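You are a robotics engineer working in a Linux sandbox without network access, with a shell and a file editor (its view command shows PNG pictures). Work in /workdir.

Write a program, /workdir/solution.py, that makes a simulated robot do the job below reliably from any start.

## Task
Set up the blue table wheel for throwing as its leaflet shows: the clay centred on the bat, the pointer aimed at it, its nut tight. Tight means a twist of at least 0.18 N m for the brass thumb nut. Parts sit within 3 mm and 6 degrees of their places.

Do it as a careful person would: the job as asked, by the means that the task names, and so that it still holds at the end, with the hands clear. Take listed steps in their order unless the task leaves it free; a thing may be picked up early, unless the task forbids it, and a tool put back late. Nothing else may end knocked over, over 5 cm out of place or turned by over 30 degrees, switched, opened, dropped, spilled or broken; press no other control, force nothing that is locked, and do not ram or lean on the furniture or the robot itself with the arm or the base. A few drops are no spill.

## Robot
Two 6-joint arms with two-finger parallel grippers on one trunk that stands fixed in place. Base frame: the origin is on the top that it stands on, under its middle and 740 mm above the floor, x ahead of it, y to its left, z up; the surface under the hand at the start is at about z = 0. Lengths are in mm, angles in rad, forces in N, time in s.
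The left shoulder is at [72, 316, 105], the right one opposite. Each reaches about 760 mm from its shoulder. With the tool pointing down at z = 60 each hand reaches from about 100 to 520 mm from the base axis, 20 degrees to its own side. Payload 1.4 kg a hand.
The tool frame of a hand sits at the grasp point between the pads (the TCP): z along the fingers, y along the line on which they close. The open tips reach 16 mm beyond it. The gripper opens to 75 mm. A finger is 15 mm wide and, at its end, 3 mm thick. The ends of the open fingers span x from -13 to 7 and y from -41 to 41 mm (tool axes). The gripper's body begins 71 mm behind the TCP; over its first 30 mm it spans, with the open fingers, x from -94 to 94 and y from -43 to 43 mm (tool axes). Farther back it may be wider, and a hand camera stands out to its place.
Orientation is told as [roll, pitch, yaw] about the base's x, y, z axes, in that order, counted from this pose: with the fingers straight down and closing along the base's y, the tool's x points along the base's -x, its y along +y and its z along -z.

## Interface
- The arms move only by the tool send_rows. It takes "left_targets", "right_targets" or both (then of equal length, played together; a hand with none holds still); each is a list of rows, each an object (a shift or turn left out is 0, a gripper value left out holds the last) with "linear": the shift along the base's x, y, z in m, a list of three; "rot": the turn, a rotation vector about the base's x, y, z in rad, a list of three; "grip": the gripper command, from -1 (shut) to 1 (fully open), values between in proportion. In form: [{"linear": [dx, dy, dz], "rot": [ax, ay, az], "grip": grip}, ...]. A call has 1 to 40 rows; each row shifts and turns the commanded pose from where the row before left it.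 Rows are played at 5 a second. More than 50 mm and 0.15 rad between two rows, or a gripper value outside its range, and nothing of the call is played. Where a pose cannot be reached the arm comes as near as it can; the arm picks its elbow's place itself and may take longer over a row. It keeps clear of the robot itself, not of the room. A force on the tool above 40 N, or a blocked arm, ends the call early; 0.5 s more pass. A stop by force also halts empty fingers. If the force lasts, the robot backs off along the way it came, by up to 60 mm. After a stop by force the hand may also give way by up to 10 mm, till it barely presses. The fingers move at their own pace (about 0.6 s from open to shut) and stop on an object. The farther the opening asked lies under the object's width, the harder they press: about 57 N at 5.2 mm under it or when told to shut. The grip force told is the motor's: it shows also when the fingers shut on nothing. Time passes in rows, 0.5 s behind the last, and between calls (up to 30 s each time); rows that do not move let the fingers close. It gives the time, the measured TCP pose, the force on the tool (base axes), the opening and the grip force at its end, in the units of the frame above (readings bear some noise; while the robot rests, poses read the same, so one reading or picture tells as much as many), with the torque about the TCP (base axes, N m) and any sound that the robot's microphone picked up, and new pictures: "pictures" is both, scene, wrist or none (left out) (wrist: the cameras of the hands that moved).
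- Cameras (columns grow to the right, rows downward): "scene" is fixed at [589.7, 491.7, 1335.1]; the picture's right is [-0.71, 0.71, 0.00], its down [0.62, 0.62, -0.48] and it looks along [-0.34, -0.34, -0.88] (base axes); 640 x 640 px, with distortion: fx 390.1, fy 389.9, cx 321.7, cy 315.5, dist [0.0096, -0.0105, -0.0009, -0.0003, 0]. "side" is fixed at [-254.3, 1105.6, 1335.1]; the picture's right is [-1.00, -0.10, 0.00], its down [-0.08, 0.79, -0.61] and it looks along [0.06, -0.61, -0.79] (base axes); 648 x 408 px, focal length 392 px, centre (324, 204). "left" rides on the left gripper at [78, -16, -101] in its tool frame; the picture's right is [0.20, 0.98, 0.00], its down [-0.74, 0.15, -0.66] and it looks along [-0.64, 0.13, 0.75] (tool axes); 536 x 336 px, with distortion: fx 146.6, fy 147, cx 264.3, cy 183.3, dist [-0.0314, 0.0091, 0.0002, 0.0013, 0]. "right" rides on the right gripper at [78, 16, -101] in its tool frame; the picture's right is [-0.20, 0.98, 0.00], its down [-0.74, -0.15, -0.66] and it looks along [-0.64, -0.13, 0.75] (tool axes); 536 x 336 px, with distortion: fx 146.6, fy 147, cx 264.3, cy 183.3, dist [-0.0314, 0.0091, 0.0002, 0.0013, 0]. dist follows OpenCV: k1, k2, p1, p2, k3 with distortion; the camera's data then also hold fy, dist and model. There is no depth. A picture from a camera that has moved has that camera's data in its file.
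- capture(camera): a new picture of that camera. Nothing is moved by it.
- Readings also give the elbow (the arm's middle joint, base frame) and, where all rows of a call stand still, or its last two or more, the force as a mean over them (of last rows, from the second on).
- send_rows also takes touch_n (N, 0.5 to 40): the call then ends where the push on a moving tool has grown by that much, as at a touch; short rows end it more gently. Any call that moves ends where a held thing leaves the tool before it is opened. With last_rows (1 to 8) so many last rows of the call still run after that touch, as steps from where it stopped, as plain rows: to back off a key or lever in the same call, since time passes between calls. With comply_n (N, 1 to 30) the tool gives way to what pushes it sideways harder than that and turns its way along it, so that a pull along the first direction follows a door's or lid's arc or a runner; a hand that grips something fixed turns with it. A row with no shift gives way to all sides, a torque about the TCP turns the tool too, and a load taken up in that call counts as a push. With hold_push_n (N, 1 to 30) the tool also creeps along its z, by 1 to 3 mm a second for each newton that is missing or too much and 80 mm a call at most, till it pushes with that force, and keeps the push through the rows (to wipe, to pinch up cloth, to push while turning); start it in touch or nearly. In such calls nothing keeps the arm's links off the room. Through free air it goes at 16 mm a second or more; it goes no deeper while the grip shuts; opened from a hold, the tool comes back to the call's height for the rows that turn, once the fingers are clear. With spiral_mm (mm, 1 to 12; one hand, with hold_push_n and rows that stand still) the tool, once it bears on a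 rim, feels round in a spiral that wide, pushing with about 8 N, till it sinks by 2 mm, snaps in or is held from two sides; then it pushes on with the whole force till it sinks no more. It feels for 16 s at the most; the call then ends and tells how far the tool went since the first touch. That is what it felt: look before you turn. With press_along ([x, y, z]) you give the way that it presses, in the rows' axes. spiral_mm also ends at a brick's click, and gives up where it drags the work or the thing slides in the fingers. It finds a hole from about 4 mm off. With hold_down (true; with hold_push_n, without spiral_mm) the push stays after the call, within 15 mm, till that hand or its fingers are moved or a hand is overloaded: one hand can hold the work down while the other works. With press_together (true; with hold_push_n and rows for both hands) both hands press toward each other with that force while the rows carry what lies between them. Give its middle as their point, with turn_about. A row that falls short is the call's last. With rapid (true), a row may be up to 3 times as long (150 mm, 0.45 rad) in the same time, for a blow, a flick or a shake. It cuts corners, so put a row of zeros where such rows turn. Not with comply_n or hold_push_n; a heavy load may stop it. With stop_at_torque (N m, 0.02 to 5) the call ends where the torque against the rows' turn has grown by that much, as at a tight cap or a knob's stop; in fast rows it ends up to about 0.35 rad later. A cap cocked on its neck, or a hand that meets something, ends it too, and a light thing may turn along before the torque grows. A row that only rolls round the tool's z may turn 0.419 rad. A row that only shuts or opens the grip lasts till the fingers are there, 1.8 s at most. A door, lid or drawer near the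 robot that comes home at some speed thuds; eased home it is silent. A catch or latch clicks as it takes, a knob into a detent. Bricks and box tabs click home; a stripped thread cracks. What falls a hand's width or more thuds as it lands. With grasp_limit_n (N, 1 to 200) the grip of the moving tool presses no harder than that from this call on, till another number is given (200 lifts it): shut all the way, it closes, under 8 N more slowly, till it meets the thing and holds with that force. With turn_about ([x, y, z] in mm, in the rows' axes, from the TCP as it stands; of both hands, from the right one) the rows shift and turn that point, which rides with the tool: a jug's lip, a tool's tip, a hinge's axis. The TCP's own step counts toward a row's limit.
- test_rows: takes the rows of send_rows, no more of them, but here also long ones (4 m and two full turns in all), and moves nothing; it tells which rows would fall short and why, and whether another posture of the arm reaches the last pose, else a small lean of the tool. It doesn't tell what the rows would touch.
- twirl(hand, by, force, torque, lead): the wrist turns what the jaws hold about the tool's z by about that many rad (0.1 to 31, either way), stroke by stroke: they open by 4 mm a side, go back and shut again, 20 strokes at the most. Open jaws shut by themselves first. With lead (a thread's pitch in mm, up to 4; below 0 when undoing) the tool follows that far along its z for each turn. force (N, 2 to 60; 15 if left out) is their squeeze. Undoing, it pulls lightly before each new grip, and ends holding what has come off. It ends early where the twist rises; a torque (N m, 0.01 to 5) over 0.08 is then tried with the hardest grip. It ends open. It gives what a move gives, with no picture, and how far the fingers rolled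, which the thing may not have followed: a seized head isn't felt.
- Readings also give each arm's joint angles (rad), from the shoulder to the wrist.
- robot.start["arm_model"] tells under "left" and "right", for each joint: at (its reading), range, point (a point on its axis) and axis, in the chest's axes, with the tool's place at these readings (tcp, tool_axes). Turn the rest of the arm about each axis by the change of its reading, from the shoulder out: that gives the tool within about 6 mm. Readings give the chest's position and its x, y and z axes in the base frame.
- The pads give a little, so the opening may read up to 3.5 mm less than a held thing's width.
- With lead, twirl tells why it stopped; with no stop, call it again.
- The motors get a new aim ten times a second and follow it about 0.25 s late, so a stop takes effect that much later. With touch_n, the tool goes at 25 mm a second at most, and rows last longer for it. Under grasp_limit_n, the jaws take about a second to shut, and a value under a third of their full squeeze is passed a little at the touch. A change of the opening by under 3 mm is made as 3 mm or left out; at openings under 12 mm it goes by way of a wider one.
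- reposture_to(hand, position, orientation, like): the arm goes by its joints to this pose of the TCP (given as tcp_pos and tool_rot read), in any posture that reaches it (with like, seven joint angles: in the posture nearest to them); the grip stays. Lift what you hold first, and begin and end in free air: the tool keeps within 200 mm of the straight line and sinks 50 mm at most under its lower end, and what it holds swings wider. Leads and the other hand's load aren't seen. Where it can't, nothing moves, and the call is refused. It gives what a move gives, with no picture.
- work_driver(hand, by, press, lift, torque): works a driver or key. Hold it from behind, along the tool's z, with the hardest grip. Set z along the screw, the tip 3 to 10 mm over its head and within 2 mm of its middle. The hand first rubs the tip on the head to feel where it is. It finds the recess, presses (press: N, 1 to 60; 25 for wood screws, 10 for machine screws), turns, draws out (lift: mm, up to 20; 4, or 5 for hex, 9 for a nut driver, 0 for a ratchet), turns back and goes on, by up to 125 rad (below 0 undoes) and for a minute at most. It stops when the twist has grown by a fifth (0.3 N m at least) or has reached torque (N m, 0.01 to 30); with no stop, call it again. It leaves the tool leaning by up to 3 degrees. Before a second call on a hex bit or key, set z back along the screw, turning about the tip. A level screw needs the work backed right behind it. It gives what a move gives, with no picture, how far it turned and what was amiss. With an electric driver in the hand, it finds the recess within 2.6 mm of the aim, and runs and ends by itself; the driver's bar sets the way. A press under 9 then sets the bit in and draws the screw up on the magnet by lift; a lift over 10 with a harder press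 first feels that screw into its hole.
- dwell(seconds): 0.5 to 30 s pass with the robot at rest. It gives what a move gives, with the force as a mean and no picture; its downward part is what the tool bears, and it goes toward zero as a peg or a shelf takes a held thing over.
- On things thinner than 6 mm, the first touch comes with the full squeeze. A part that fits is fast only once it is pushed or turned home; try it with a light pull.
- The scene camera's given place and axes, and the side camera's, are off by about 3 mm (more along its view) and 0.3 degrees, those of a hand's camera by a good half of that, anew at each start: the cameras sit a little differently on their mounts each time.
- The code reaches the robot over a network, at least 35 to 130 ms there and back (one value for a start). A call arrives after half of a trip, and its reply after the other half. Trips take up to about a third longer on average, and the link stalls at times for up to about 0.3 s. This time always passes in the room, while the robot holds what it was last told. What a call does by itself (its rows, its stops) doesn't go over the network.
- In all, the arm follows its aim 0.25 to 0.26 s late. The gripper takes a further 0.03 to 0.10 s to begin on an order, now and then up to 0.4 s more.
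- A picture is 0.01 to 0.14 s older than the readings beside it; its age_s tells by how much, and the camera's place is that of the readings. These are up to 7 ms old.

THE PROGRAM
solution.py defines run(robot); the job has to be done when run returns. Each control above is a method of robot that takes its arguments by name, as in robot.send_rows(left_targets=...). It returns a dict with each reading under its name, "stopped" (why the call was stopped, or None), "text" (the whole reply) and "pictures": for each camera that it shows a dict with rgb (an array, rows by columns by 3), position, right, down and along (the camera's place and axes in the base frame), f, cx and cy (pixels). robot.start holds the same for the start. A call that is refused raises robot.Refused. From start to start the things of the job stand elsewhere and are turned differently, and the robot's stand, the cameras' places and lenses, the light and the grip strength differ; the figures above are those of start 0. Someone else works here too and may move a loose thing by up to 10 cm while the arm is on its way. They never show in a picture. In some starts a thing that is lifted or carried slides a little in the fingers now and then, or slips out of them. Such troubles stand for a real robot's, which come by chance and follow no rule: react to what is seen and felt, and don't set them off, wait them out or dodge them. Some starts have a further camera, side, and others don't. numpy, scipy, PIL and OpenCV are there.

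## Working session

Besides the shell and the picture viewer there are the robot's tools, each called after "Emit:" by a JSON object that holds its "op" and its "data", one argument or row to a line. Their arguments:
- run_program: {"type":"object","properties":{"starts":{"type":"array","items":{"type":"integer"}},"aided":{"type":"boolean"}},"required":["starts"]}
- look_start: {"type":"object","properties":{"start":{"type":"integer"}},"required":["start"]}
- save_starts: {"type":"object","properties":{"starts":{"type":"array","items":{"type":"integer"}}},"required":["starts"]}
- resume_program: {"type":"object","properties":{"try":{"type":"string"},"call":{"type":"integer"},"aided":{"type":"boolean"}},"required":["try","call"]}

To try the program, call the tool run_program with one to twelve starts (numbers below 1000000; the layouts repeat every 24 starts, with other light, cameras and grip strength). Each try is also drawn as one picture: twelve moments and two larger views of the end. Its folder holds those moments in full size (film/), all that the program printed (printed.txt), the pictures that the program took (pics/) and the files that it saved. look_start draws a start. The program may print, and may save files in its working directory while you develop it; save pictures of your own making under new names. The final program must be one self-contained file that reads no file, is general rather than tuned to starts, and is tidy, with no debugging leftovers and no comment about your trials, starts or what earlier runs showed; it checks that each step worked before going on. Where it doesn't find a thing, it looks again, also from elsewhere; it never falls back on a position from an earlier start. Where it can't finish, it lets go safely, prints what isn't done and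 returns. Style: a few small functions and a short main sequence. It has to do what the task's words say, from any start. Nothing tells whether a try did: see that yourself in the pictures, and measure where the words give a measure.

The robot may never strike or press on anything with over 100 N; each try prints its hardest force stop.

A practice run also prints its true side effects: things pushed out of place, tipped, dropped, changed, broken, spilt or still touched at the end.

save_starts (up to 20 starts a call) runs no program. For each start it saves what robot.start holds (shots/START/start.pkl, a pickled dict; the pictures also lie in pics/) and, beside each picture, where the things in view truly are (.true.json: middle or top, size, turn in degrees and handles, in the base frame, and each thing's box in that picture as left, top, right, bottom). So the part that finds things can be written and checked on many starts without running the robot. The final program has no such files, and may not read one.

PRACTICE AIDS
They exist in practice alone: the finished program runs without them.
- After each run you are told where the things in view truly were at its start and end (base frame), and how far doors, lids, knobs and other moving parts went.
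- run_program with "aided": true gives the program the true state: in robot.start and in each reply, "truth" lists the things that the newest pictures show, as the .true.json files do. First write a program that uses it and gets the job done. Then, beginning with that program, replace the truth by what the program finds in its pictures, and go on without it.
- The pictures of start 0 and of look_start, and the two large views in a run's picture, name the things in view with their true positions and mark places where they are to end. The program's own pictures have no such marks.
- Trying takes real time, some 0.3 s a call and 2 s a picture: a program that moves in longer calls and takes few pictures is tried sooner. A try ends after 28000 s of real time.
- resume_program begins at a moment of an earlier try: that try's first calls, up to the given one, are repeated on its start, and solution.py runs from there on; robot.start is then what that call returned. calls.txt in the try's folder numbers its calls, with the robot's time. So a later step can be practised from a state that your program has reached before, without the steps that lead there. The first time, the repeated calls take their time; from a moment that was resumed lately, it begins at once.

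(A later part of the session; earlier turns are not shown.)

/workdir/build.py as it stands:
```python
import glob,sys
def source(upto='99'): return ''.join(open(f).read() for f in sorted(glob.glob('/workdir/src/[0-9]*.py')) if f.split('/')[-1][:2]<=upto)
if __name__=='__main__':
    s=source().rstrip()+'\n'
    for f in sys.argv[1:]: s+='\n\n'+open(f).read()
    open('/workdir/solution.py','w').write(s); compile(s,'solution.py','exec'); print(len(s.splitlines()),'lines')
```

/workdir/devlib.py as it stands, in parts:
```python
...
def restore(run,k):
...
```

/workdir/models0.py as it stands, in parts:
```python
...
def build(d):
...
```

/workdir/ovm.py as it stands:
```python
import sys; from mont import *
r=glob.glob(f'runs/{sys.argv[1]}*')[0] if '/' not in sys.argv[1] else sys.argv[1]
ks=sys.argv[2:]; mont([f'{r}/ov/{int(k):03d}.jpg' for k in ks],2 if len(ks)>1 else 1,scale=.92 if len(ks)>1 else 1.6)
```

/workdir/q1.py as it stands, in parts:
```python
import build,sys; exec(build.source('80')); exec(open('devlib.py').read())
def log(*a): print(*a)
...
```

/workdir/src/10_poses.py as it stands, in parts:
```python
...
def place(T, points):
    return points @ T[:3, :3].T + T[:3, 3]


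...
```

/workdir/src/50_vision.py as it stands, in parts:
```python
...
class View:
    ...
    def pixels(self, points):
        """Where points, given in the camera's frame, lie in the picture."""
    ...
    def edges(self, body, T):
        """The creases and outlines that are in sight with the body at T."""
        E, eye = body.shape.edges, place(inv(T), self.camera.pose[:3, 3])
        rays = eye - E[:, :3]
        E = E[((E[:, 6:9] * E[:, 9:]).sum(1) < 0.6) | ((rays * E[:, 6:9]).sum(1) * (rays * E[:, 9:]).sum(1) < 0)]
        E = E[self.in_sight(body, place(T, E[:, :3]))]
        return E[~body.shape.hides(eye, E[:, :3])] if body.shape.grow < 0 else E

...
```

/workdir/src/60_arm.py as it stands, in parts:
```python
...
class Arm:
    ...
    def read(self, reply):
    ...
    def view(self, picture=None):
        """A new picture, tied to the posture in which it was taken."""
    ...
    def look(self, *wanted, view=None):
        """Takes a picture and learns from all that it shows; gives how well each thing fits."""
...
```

View /workdir/runs/016_start2/film.png

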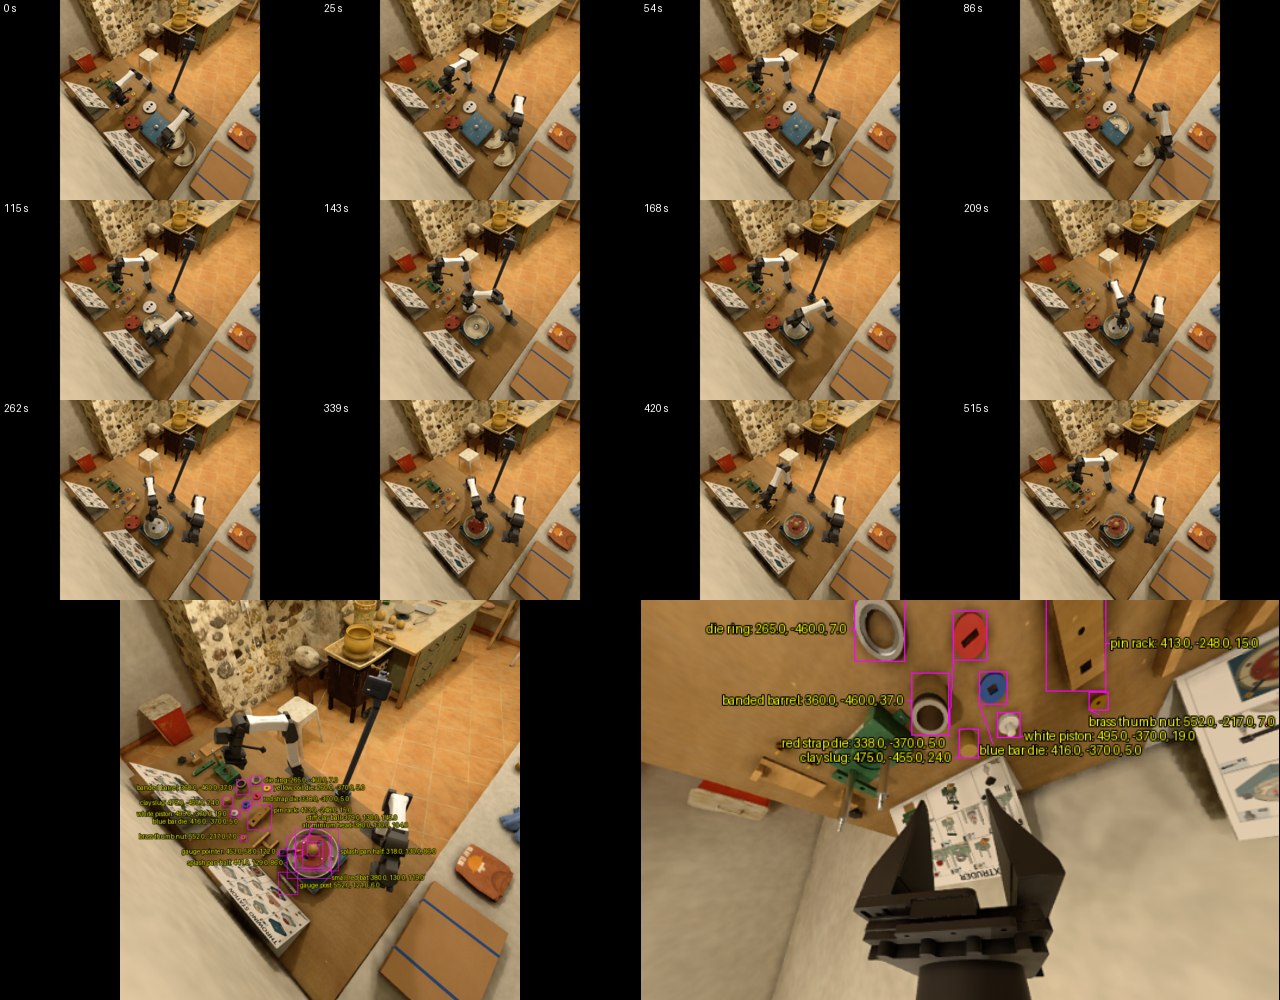

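```bash
cd /workdir && python ovm.py 016_start2 158 160 163 181 183 197 && cp v/l.png v/l1.png && python ovm.py 016_start2 300 302 309 314 316 318; grep -E "^(15[6-9]|16[0-2]|19[0-9]|20[0-3]|31[0-9]) " runs/016_start2/log.txt | sed -E 's/ +/ /g' | cut -c1-330
```

```text
156 t219.3 r n1 at [373. 173.6 148.4] want [ 1.4 -0.6 -1.6] lag [ 0.1 -0.3 0.4] F [-1.6 -2.2 -0.8] M [-0.02, 0.01, 0.0] w 10.3 53.3 
157 t220.1 r n1 at [372.9 173.8 148.1] want [-0.1 0.3 -0.4] lag [-0. -0.1 0.1] F [0.6 1.8 0.5] M [0.0, -0.02, 0.01] w 10.3 53.5 
159 t223.7 r n10 {'touch_n': 5} at [374.8 174.6 131.7] want [ 0.6 -0.3 -19. ] lag [2. 0.9 2.7] F [0.7 1.9 1.4] M [0.0, 0.02, -0.03] w 10.3 53.0 
161 t225.7 r n1 at [374.4 174.9 131.6] want [0. 0. 0.] lag [-0.1 0.1 -0.1] F [0.6 3. 1.9] M [0.02, 0.02, 0.0] w 30.4 0.1 
162 t227.2 r n4 at [374.8 174.9 165.3] want [ 0.3 -0.8 31.8] lag [ 0.4 -0. 1.7] F [-1.6 -2.8 -0.7] M [0.01, -0.02, 0.03] w 30.4 0.1 
190 t262.3 r n1 at [373.1 61.5 143.1] want [0.9 0. 0.1] lag [-0.6 0.4 -0.5] F [-2.3 -2.3 0.2] M [-0.03, 0.03, -0.01] w 10.3 53.0 
191 t263.2 r n1 at [373.6 61. 143.7] want [ 0.5 -0.3 0.5] lag [-0. -0.2 0.1] F [ 0.8 -0.3 2.4] M [-0.04, 0.02, 0.0] w 10.3 53.1 
193 t265.2 r n1 at [373.9 61. 141.8] want [-0.2 -0. -5.1] lag [ 0.3 -0.4 3.9] F [-1.6 -0.9 7.9] M [-0.11, 0.07, -0.03] w 10.3 52.8 
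194 t266.0 r n1 at [373.6 60.8 140.6] want [-0.3 0.5 -3.8] lag [-0. -0.6 2.6] F [-2.6 -2.2 9.4] M [-0.04, 0.09, -0.03] w 10.3 53.2 
195 t266.8 r n1 at [373.9 61. 140.1] want [ 0.1 0.6 -2.6] lag [ 0.2 -0.4 2. ] F [-4.3 -4.3 10.3] M [-0.02, 0.12, 0.05] w 10.3 53.0 
196 t267.7 r n1 at [374. 61. 139.4] want [-0.2 0.4 -2. ] lag [ 0.3 -0.4 1.4] F [-4.5 -3.3 12.1] M [-0.14, 0.14, 0.0] w 10.3 53.3 
198 t270.1 r n12 {'touch_n': 5} at [375.8 61.5 139.8] want [ 1.7 0.9 -22.9] lag [ 0.3 -0.4 22.6] F [-0.6 -2. -0.9] M [-0.02, -0.01, 0.01] w 10.3 52.7 stopped in row 3 (right hand): the force on the tool changed by as much as was asked; the commanded pose now lies on the row's line, as far along as the tool got ["stopped in row 3
200 t288.8 r n3 {'hold_push_n': 10, 'spiral_mm': 4, 'press_along': [0, 0, -1]} at [377.6 60.2 129. ] want [0. 0. 0.] lag [ 1.2 -1.7 -11. ] F [-2.4 -0.3 8.7] M [-0.04, 0.09, -0.02] w 10.6 52.6 ['the right tool went since the first touch: [0.1, -0.1, -4.4]']
202 t291.0 r n1 at [380.6 59.5 129.1] want [0. 0. 0.] lag [ 3. -1.3 -0.3] F [-3.6 -4. 5.3] M [0.08, 0.08, 0.03] w 30.4 0.1 
203 t292.4 r n4 at [383.9 63.1 157.8] want [ 0.3 -0.4 31.9] lag [ 3.3 3.7 -2.7] F [-1.3 -1.4 -1.1] M [0.01, -0.01, 0.0] w 30.4 0.1 
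310 t437.5 r n1 at [478.6 15.2 164. ] want [ 0.9 -0.4 -4.5] lag [0.8 1.2 1.7] F [ 1.7 1.6 -0.1] M [-0.01, 0.04, -0.01] w 11.0 52.5 
311 t438.3 r n1 at [477.9 14.1 163.4] want [-0.9 -1.3 -1.9] lag [0.2 0.1 1.3] F [-3. -1.2 -1.1] M [0.02, 0.0, 0.02] w 11.0 52.2 
312 t439.1 r n1 at [477.8 14. 163.4] want [-0.2 -0.1 -1.3] lag [0.1 0. 1.2] F [1.4 1.2 0.6] M [0.02, 0.02, 0.03] w 11.0 52.9 
313 t439.9 r n1 at [477.9 14.5 163.2] want [-0.1 -0. -1.2] lag [0.2 0.5 1. ] F [1.2 0.5 2.6] M [-0.06, 0.04, 0.02] w 11.0 52.8 
315 t442.6 r n18 {'touch_n': 5} at [478.2 13.6 163.6] want [ -0.8 -0.2 -34.8] lag [ 0.8 -0.8 34.7] F [-1.8 -1.3 -1.1] M [-0.01, -0.01, 0.0] w 11.0 53.3 stopped in row 5 (right hand): the force on the tool changed by as much as was asked; the commanded pose now lies on the row's line, as far along as the tool got ["stopped in row
317 t449.6 r n3 {'hold_push_n': 10, 'spiral_mm': 4, 'press_along': [0, 0, -1]} at [489.1 23.4 134.2] want [0. 0. 0.] lag [ 10. 9.3 -29.1] F [ 0.1 0.4 -0.4] M [0.03, -0.04, -0.01] w 11.0 52.8 stopped in row 3 (right hand): it sank and bears again, or is held from two sides; the commanded pose is now the measured one ['the right t
319 t451.7 r n1 at [487.8 22.9 132.6] want [0. 0. 0.] lag [-0.2 -0.2 -0.5] F [-0.9 -0.2 0.1] M [-0.03, 0.01, 0.0] w 50.2 0.0 
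```

View /workdir/v/l1.png

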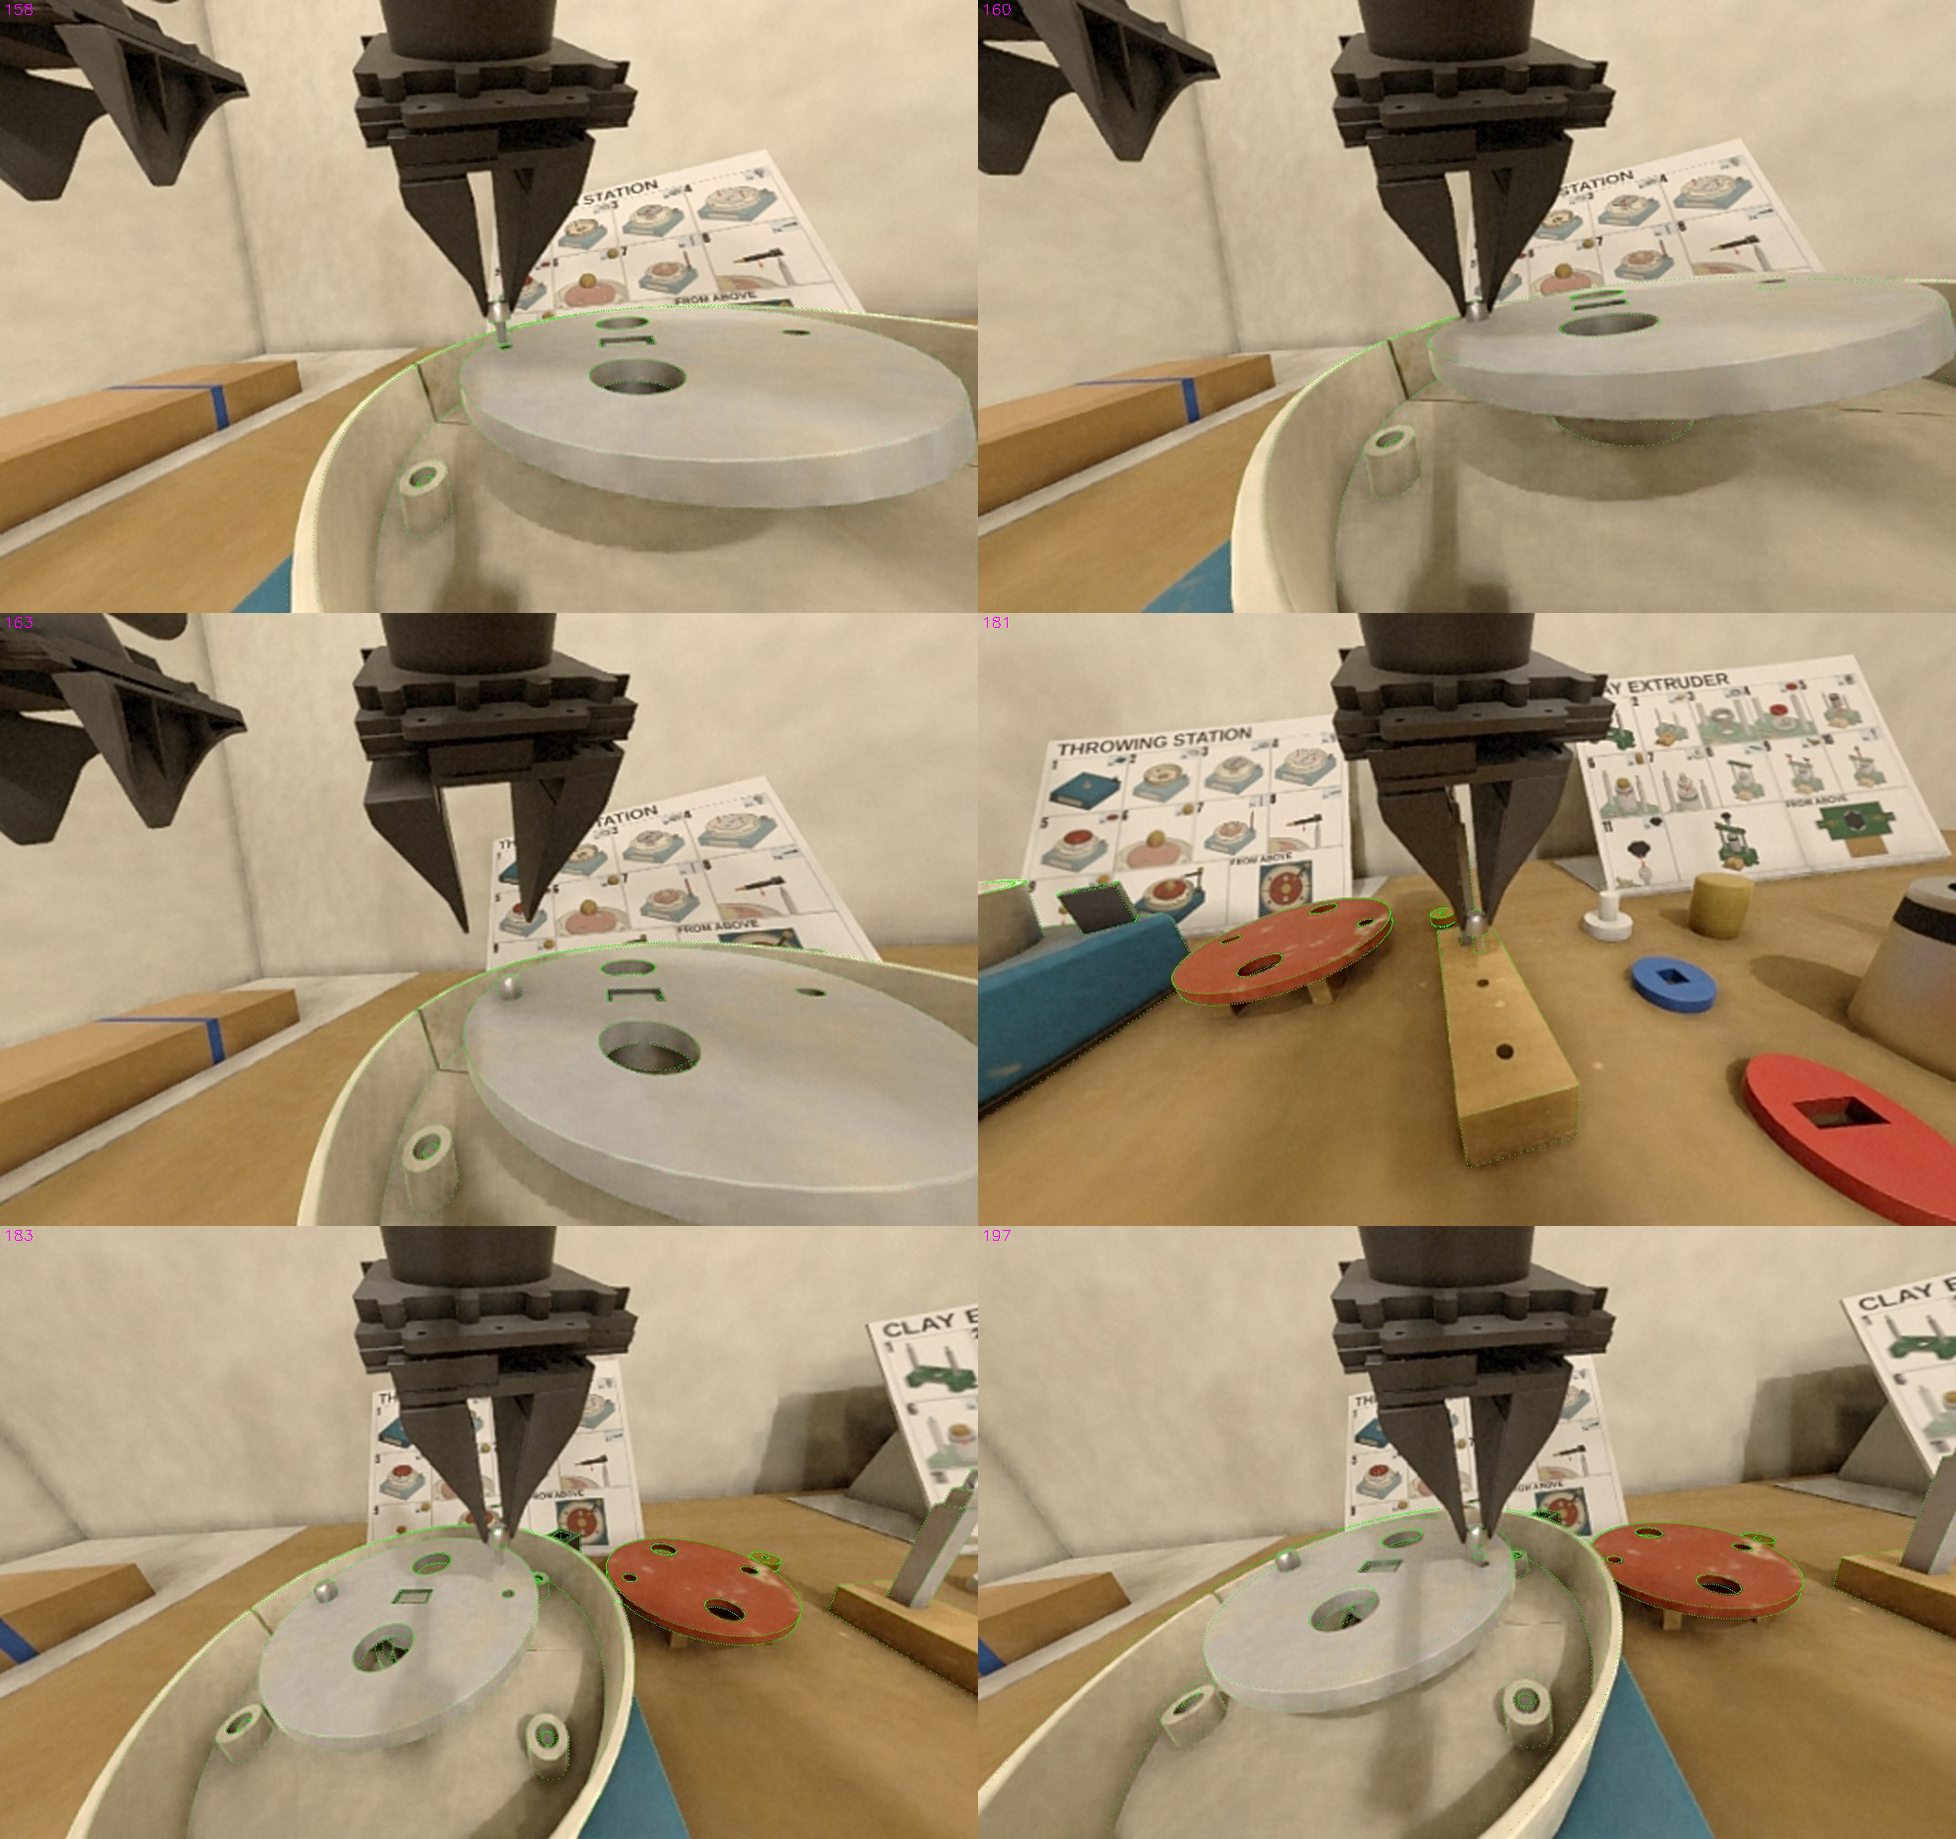

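View /workdir/v/l.png

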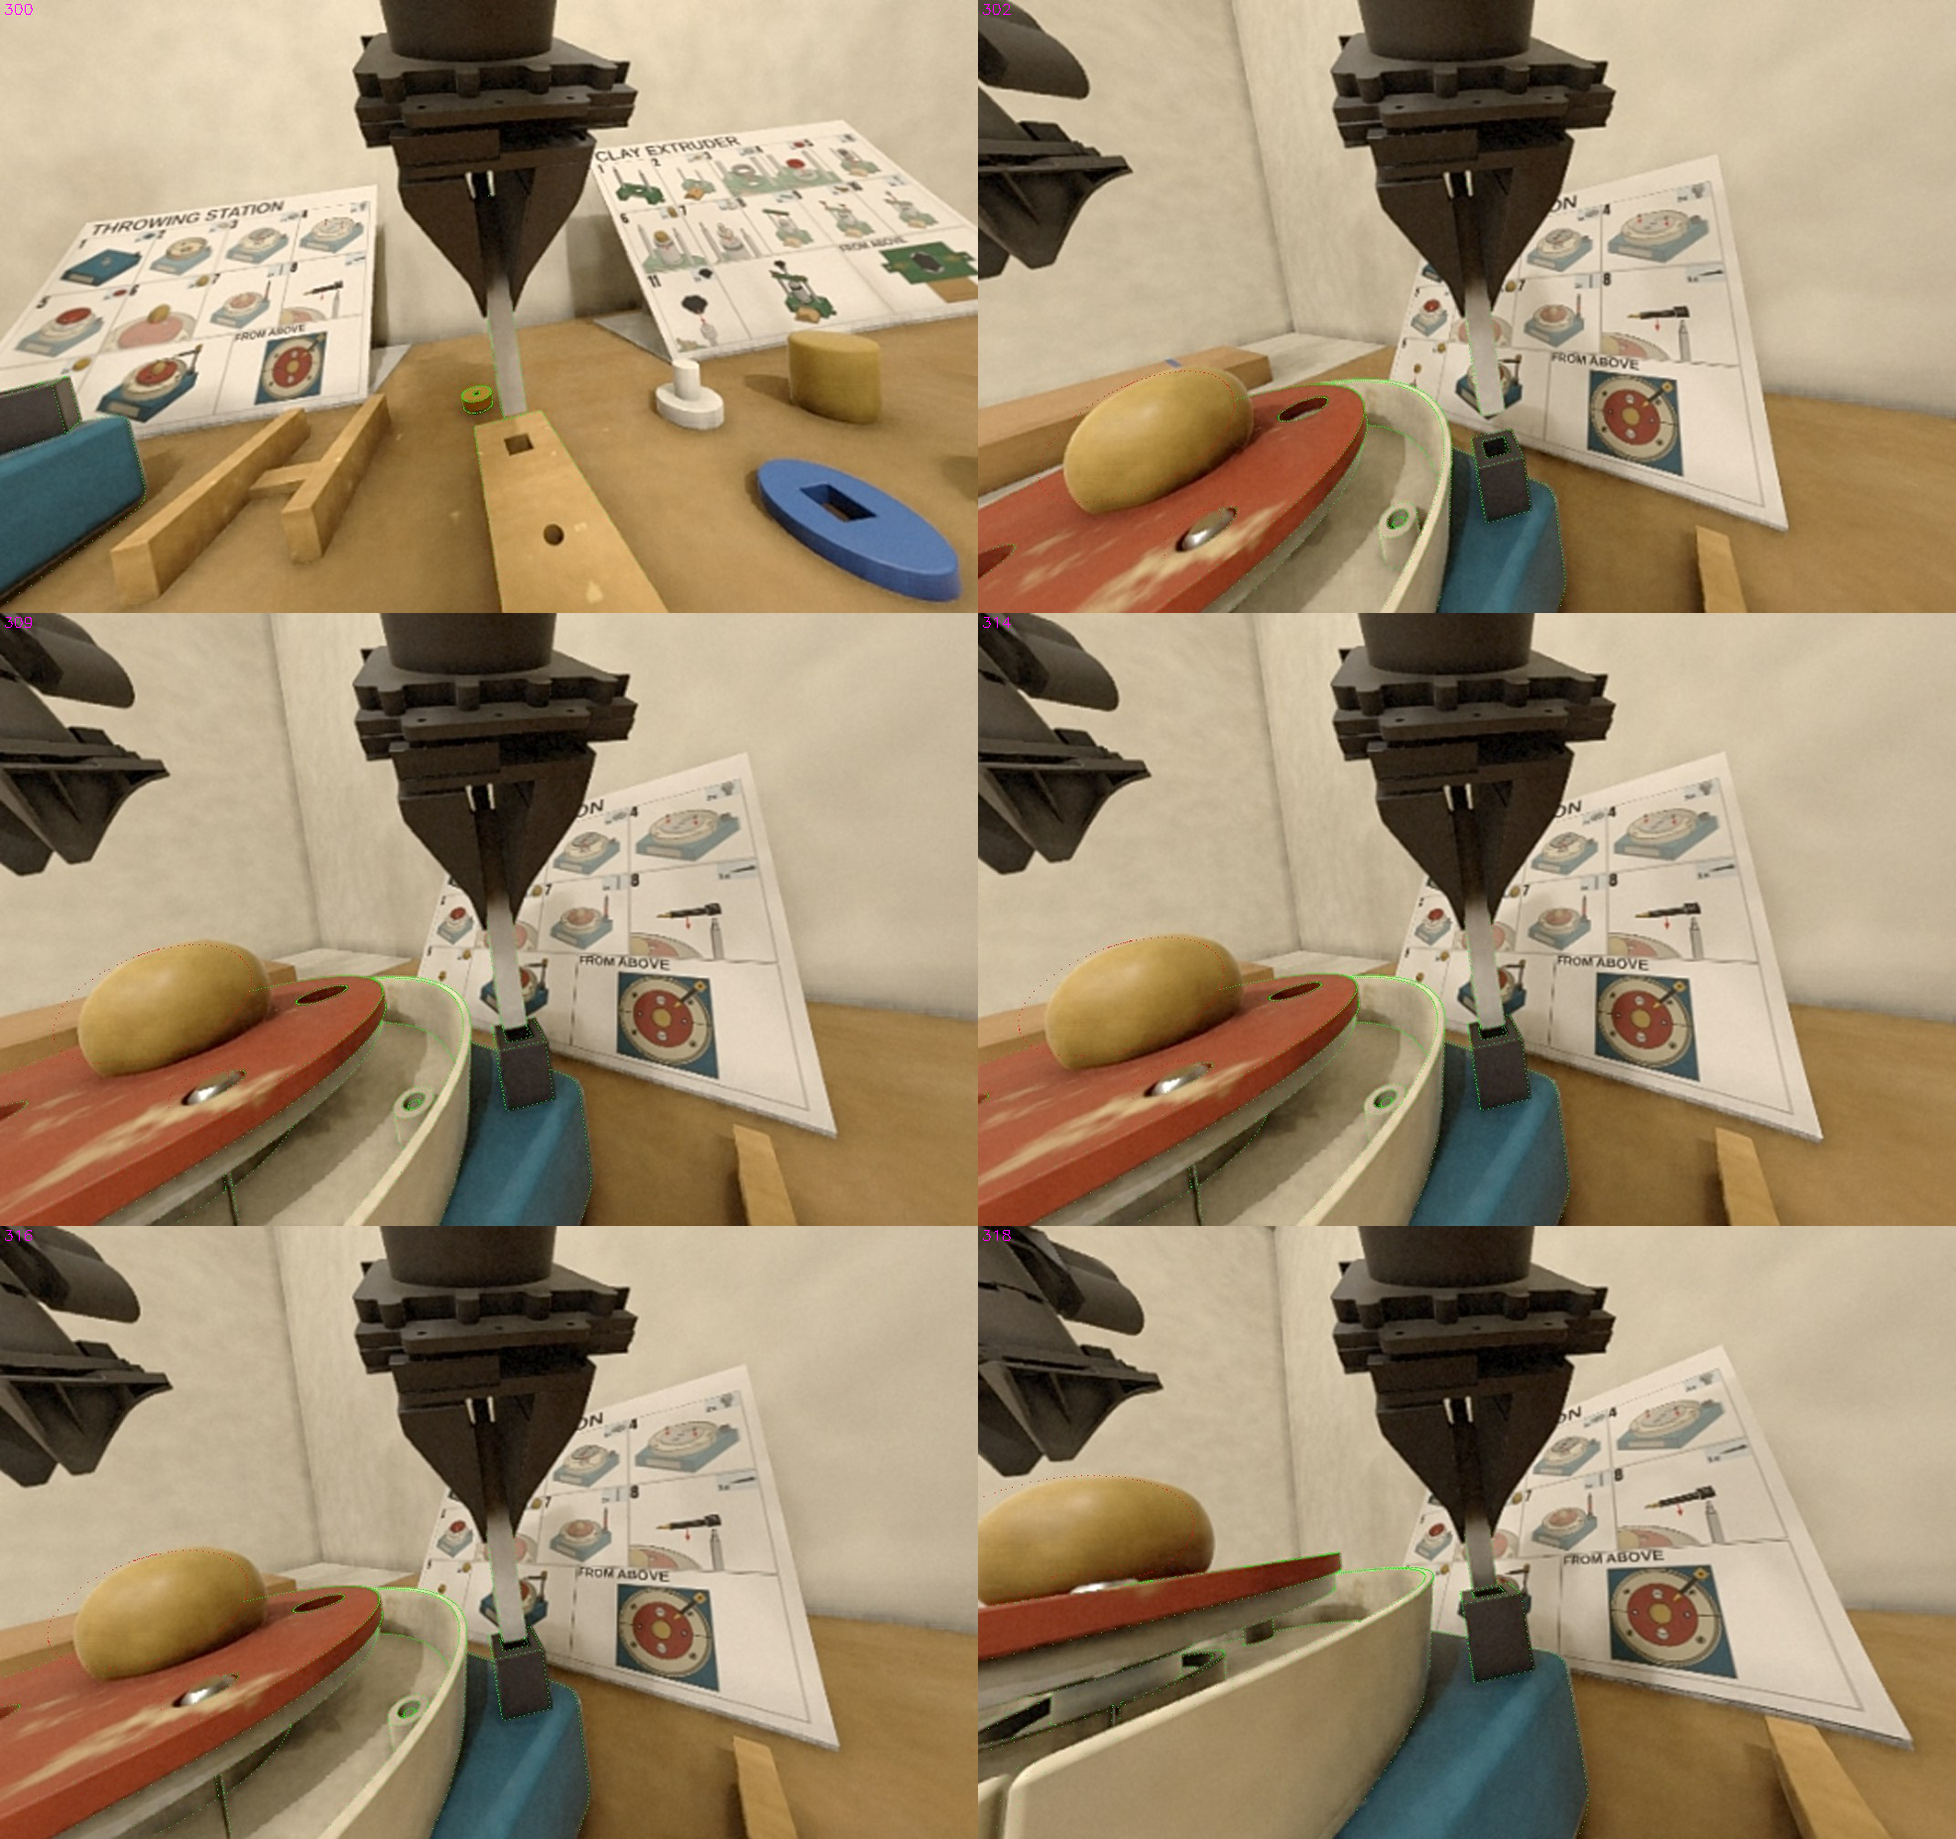

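```bash
cd /workdir && cat > zm.py <<'E'
# zoomed crops around a body: python zm.py RUN name size k1 k2 ...
import build,sys; exec(build.source('80')); exec(open('devlib.py').read())
def log(*a): pass
def crop(view,uv,h,sc,bodies=()):
    u,v=np.round(uv).astype(int); M=np.array([[sc,0,-(u-h)*sc+(sc-1)/2],[0,sc,-(v-h)*sc+(sc-1)/2]],float)
    im=cv2.warpAffine((255*(view.image[:,:,::-1]/255)**.7).astype(np.uint8),M,(2*h*sc,2*h*sc),flags=cv2.INTER_CUBIC)
    for b in bodies:
        E=view.edges(b,b.pose)
        for p in view.pixels(place(inv(view.camera.pose)@b.pose,E[:,:3])): cv2.circle(im,tuple(np.round(M@[*p,1]).astype(int).tolist()),1,(0,255,0),-1)
    return im
if __name__=='__main__':
    run,h=sys.argv[1],int(sys.argv[2]); ims=[]
    for a in sys.argv[3:]:
        k,*at=a.split(':'); c,arm,view,wanted=restore(run,int(k)); arm.look(*wanted,view=view); b=wanted[0]
        p=np.array([float(x) for x in at[0].split(',')]) if at else b.shape.middle
        uv=view.pixels(place(inv(view.camera.pose)@b.pose,p)); sc=max(1,190//h)
        A,B=crop(view,uv,h,sc),crop(view,uv,h,sc,c.things[1:]); cv2.putText(A,k,(2,14),0,.5,(255,0,255)); ims.append(np.vstack([A,B]))
    cv2.imwrite('v/z.png',np.hstack(ims))
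E
python zm.py 016_start2 24 302:0,0,0 296:0,0,110 145 143 183; grep -E "SEAT|FREE|PLAN|left " runs/016_start1/log.txt | cut -c1-120
```

```text
PLAN pan left 0.96 False
47 t79.3 l n12 {'touch_n': 5} at [260.1 223.6 102.4] want [ -0.4  -0.4 -22.4] lag [-0.   0.7  4.9] F [-0.3 -0.7  0.1] M 
   left 1.5816830215920845
   SEAT [ 0.69  0.09  1.18 -0.14 -0.42 -0.03]
   FREE [ 0.75 -0.2  -0.05 -0.3  -0.02  0.04]
PLAN pan left 0.67 False
84 t127.5 l n13 {'touch_n': 5} at [455.7 314.7 102.5] want [ -0.    0.4 -25.1] lag [-0.9  0.5  5.1] F [-0.7 -0.3 -2. ] M
   left 1.887550835425742
   SEAT [-0.3  -0.65  1.61 -0.25  0.15  0.12]
   FREE [-0.08 -0.61  0.7   0.09 -0.03  0.36]
PLAN head left 0.88 False
PLAN head left 0.88 False
126 t186.8 l n13 {'touch_n': 5} at [378.6 228.5 123.4] want [ -0.8  -0.2 -25.2] lag [-0.3  1.   4.4] F [-1.3 -1.   1.4] 
   left 0.4459812292570575
   SEAT [-0.31  0.09  0.73  0.02 -0.27 -0.08]
   FREE [-0.47  0.11  0.74  0.18  0.09 -0.13]
PLAN pin left 0.75 False
167 t235.1 l n12 {'touch_n': 5} at [380.9 282.1 139.7] want [ -1.3   3.2 -22.5] lag [ 2.2 -5.7 24.3] F [-1.4 -0.8  0.1] 
   left 20.53855263006338
169 t245.3 l n3 {'hold_push_n': 10, 'spiral_mm': 4, 'press_along': [0, 0, -1]} at [382.2 280.3 130.7] want [0. 0. 0.] la
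   SEAT [ 3.56 -7.29 11.13 -4.49 -1.84 -0.96]
   FREE [ 3.98 -3.6   5.14 -5.55 -1.27 -1.29]
PLAN pin right 0.75 False
191 t275.9 r n4  at [ 394.3 -179.3   67.4] want [ 0.4 -0.  20.1] lag [ 0.2 -0.9 -0.8] F [ 0.2  0.5 -2. ] M [0.01, -0.02,
   left 11.168833485553137
   SEAT [ -0.65  -0.76 -10.3    1.65   0.67   0.41]
   FREE [ -0.58  -0.88 -10.28   1.64   0.68   0.43]
PLAN bat left 0.98 False
246 t368.2 l n9 {'touch_n': 5} at [307.  226.9 135.6] want [ -0.3  -0.4 -16.3] lag [-0.9  0.9  4.1] F [ 0.7 -1.2  1.6] M
   left 0.054454960295160504
   SEAT [-0.52  1.08  0.08  0.    0.03  0.02]
   FREE [-0.6   1.22  0.14  0.33  0.17 -0.18]
PLAN ball left 0.96 False
   left -4.114671165249462
   SEAT [-0.1   0.13 -4.12  0.35 -0.4   0.08]
   FREE [ 1.48  0.11 -0.18  0.31  0.01  0.03]
PLAN post right 0.81 False
   left 25.866423315175453
   SEAT [ 3.07  6.51 -6.38  4.87 -7.57 -1.43]
   FREE [ 3.1   3.18 -4.56  4.23 -4.1  -1.73]
PLAN pointer left 0.34 False
355 t524.1 l n1  at [476.5 128.2 239.8] want [ 6.4  3.2 -4.9] lag [-5.4 -1.8  1.4] F [-2.4 -0.2 -2.2] M [0.01, -0.04, -0
356 t524.9 l n1  at [477.8 128.7 239.5] want [ 5.4  1.8 -1.3] lag [-4.1 -1.2  1.1] F [-3.   0.5 -2.5] M [0.04, -0.02, -0
357 t525.8 l n1  at [476.4 129.8 235.6] want [ 4.1  1.3 -1.1] lag [-5.5 -0.3 -2.7] F [ 1.2 -0.8  1.5] M [0.01, 0.04, 0.0
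358 t526.7 l n1  at [478.9 129.6 237.3] want [5.6 0.3 2.8] lag [-3.1 -0.4 -1.1] F [ 0.6 -0.9  1.4] M [0.02, -0.01, 0.01]
370 t537.9 l n18 {'touch_n': 5} at [483.3 129.6 223.1] want [ -0.8   0.2 -35.7] lag [ 0.9 -1.1 32.2] F [-2.2 -0.2 -2.1] 
   left 28.24696459445684
372 t556.1 l n3 {'hold_push_n': 10, 'spiral_mm': 4, 'press_along': [0, 0, -1]} at [485.4 131.4 219.2] want [0. 0. 0.] la
   SEAT [ 4.27 -3.19 27.21 -3.11 -3.79 -1.53]
   FREE [ 4.21 -2.68 27.38 -1.46 -4.42 -1.52]
```

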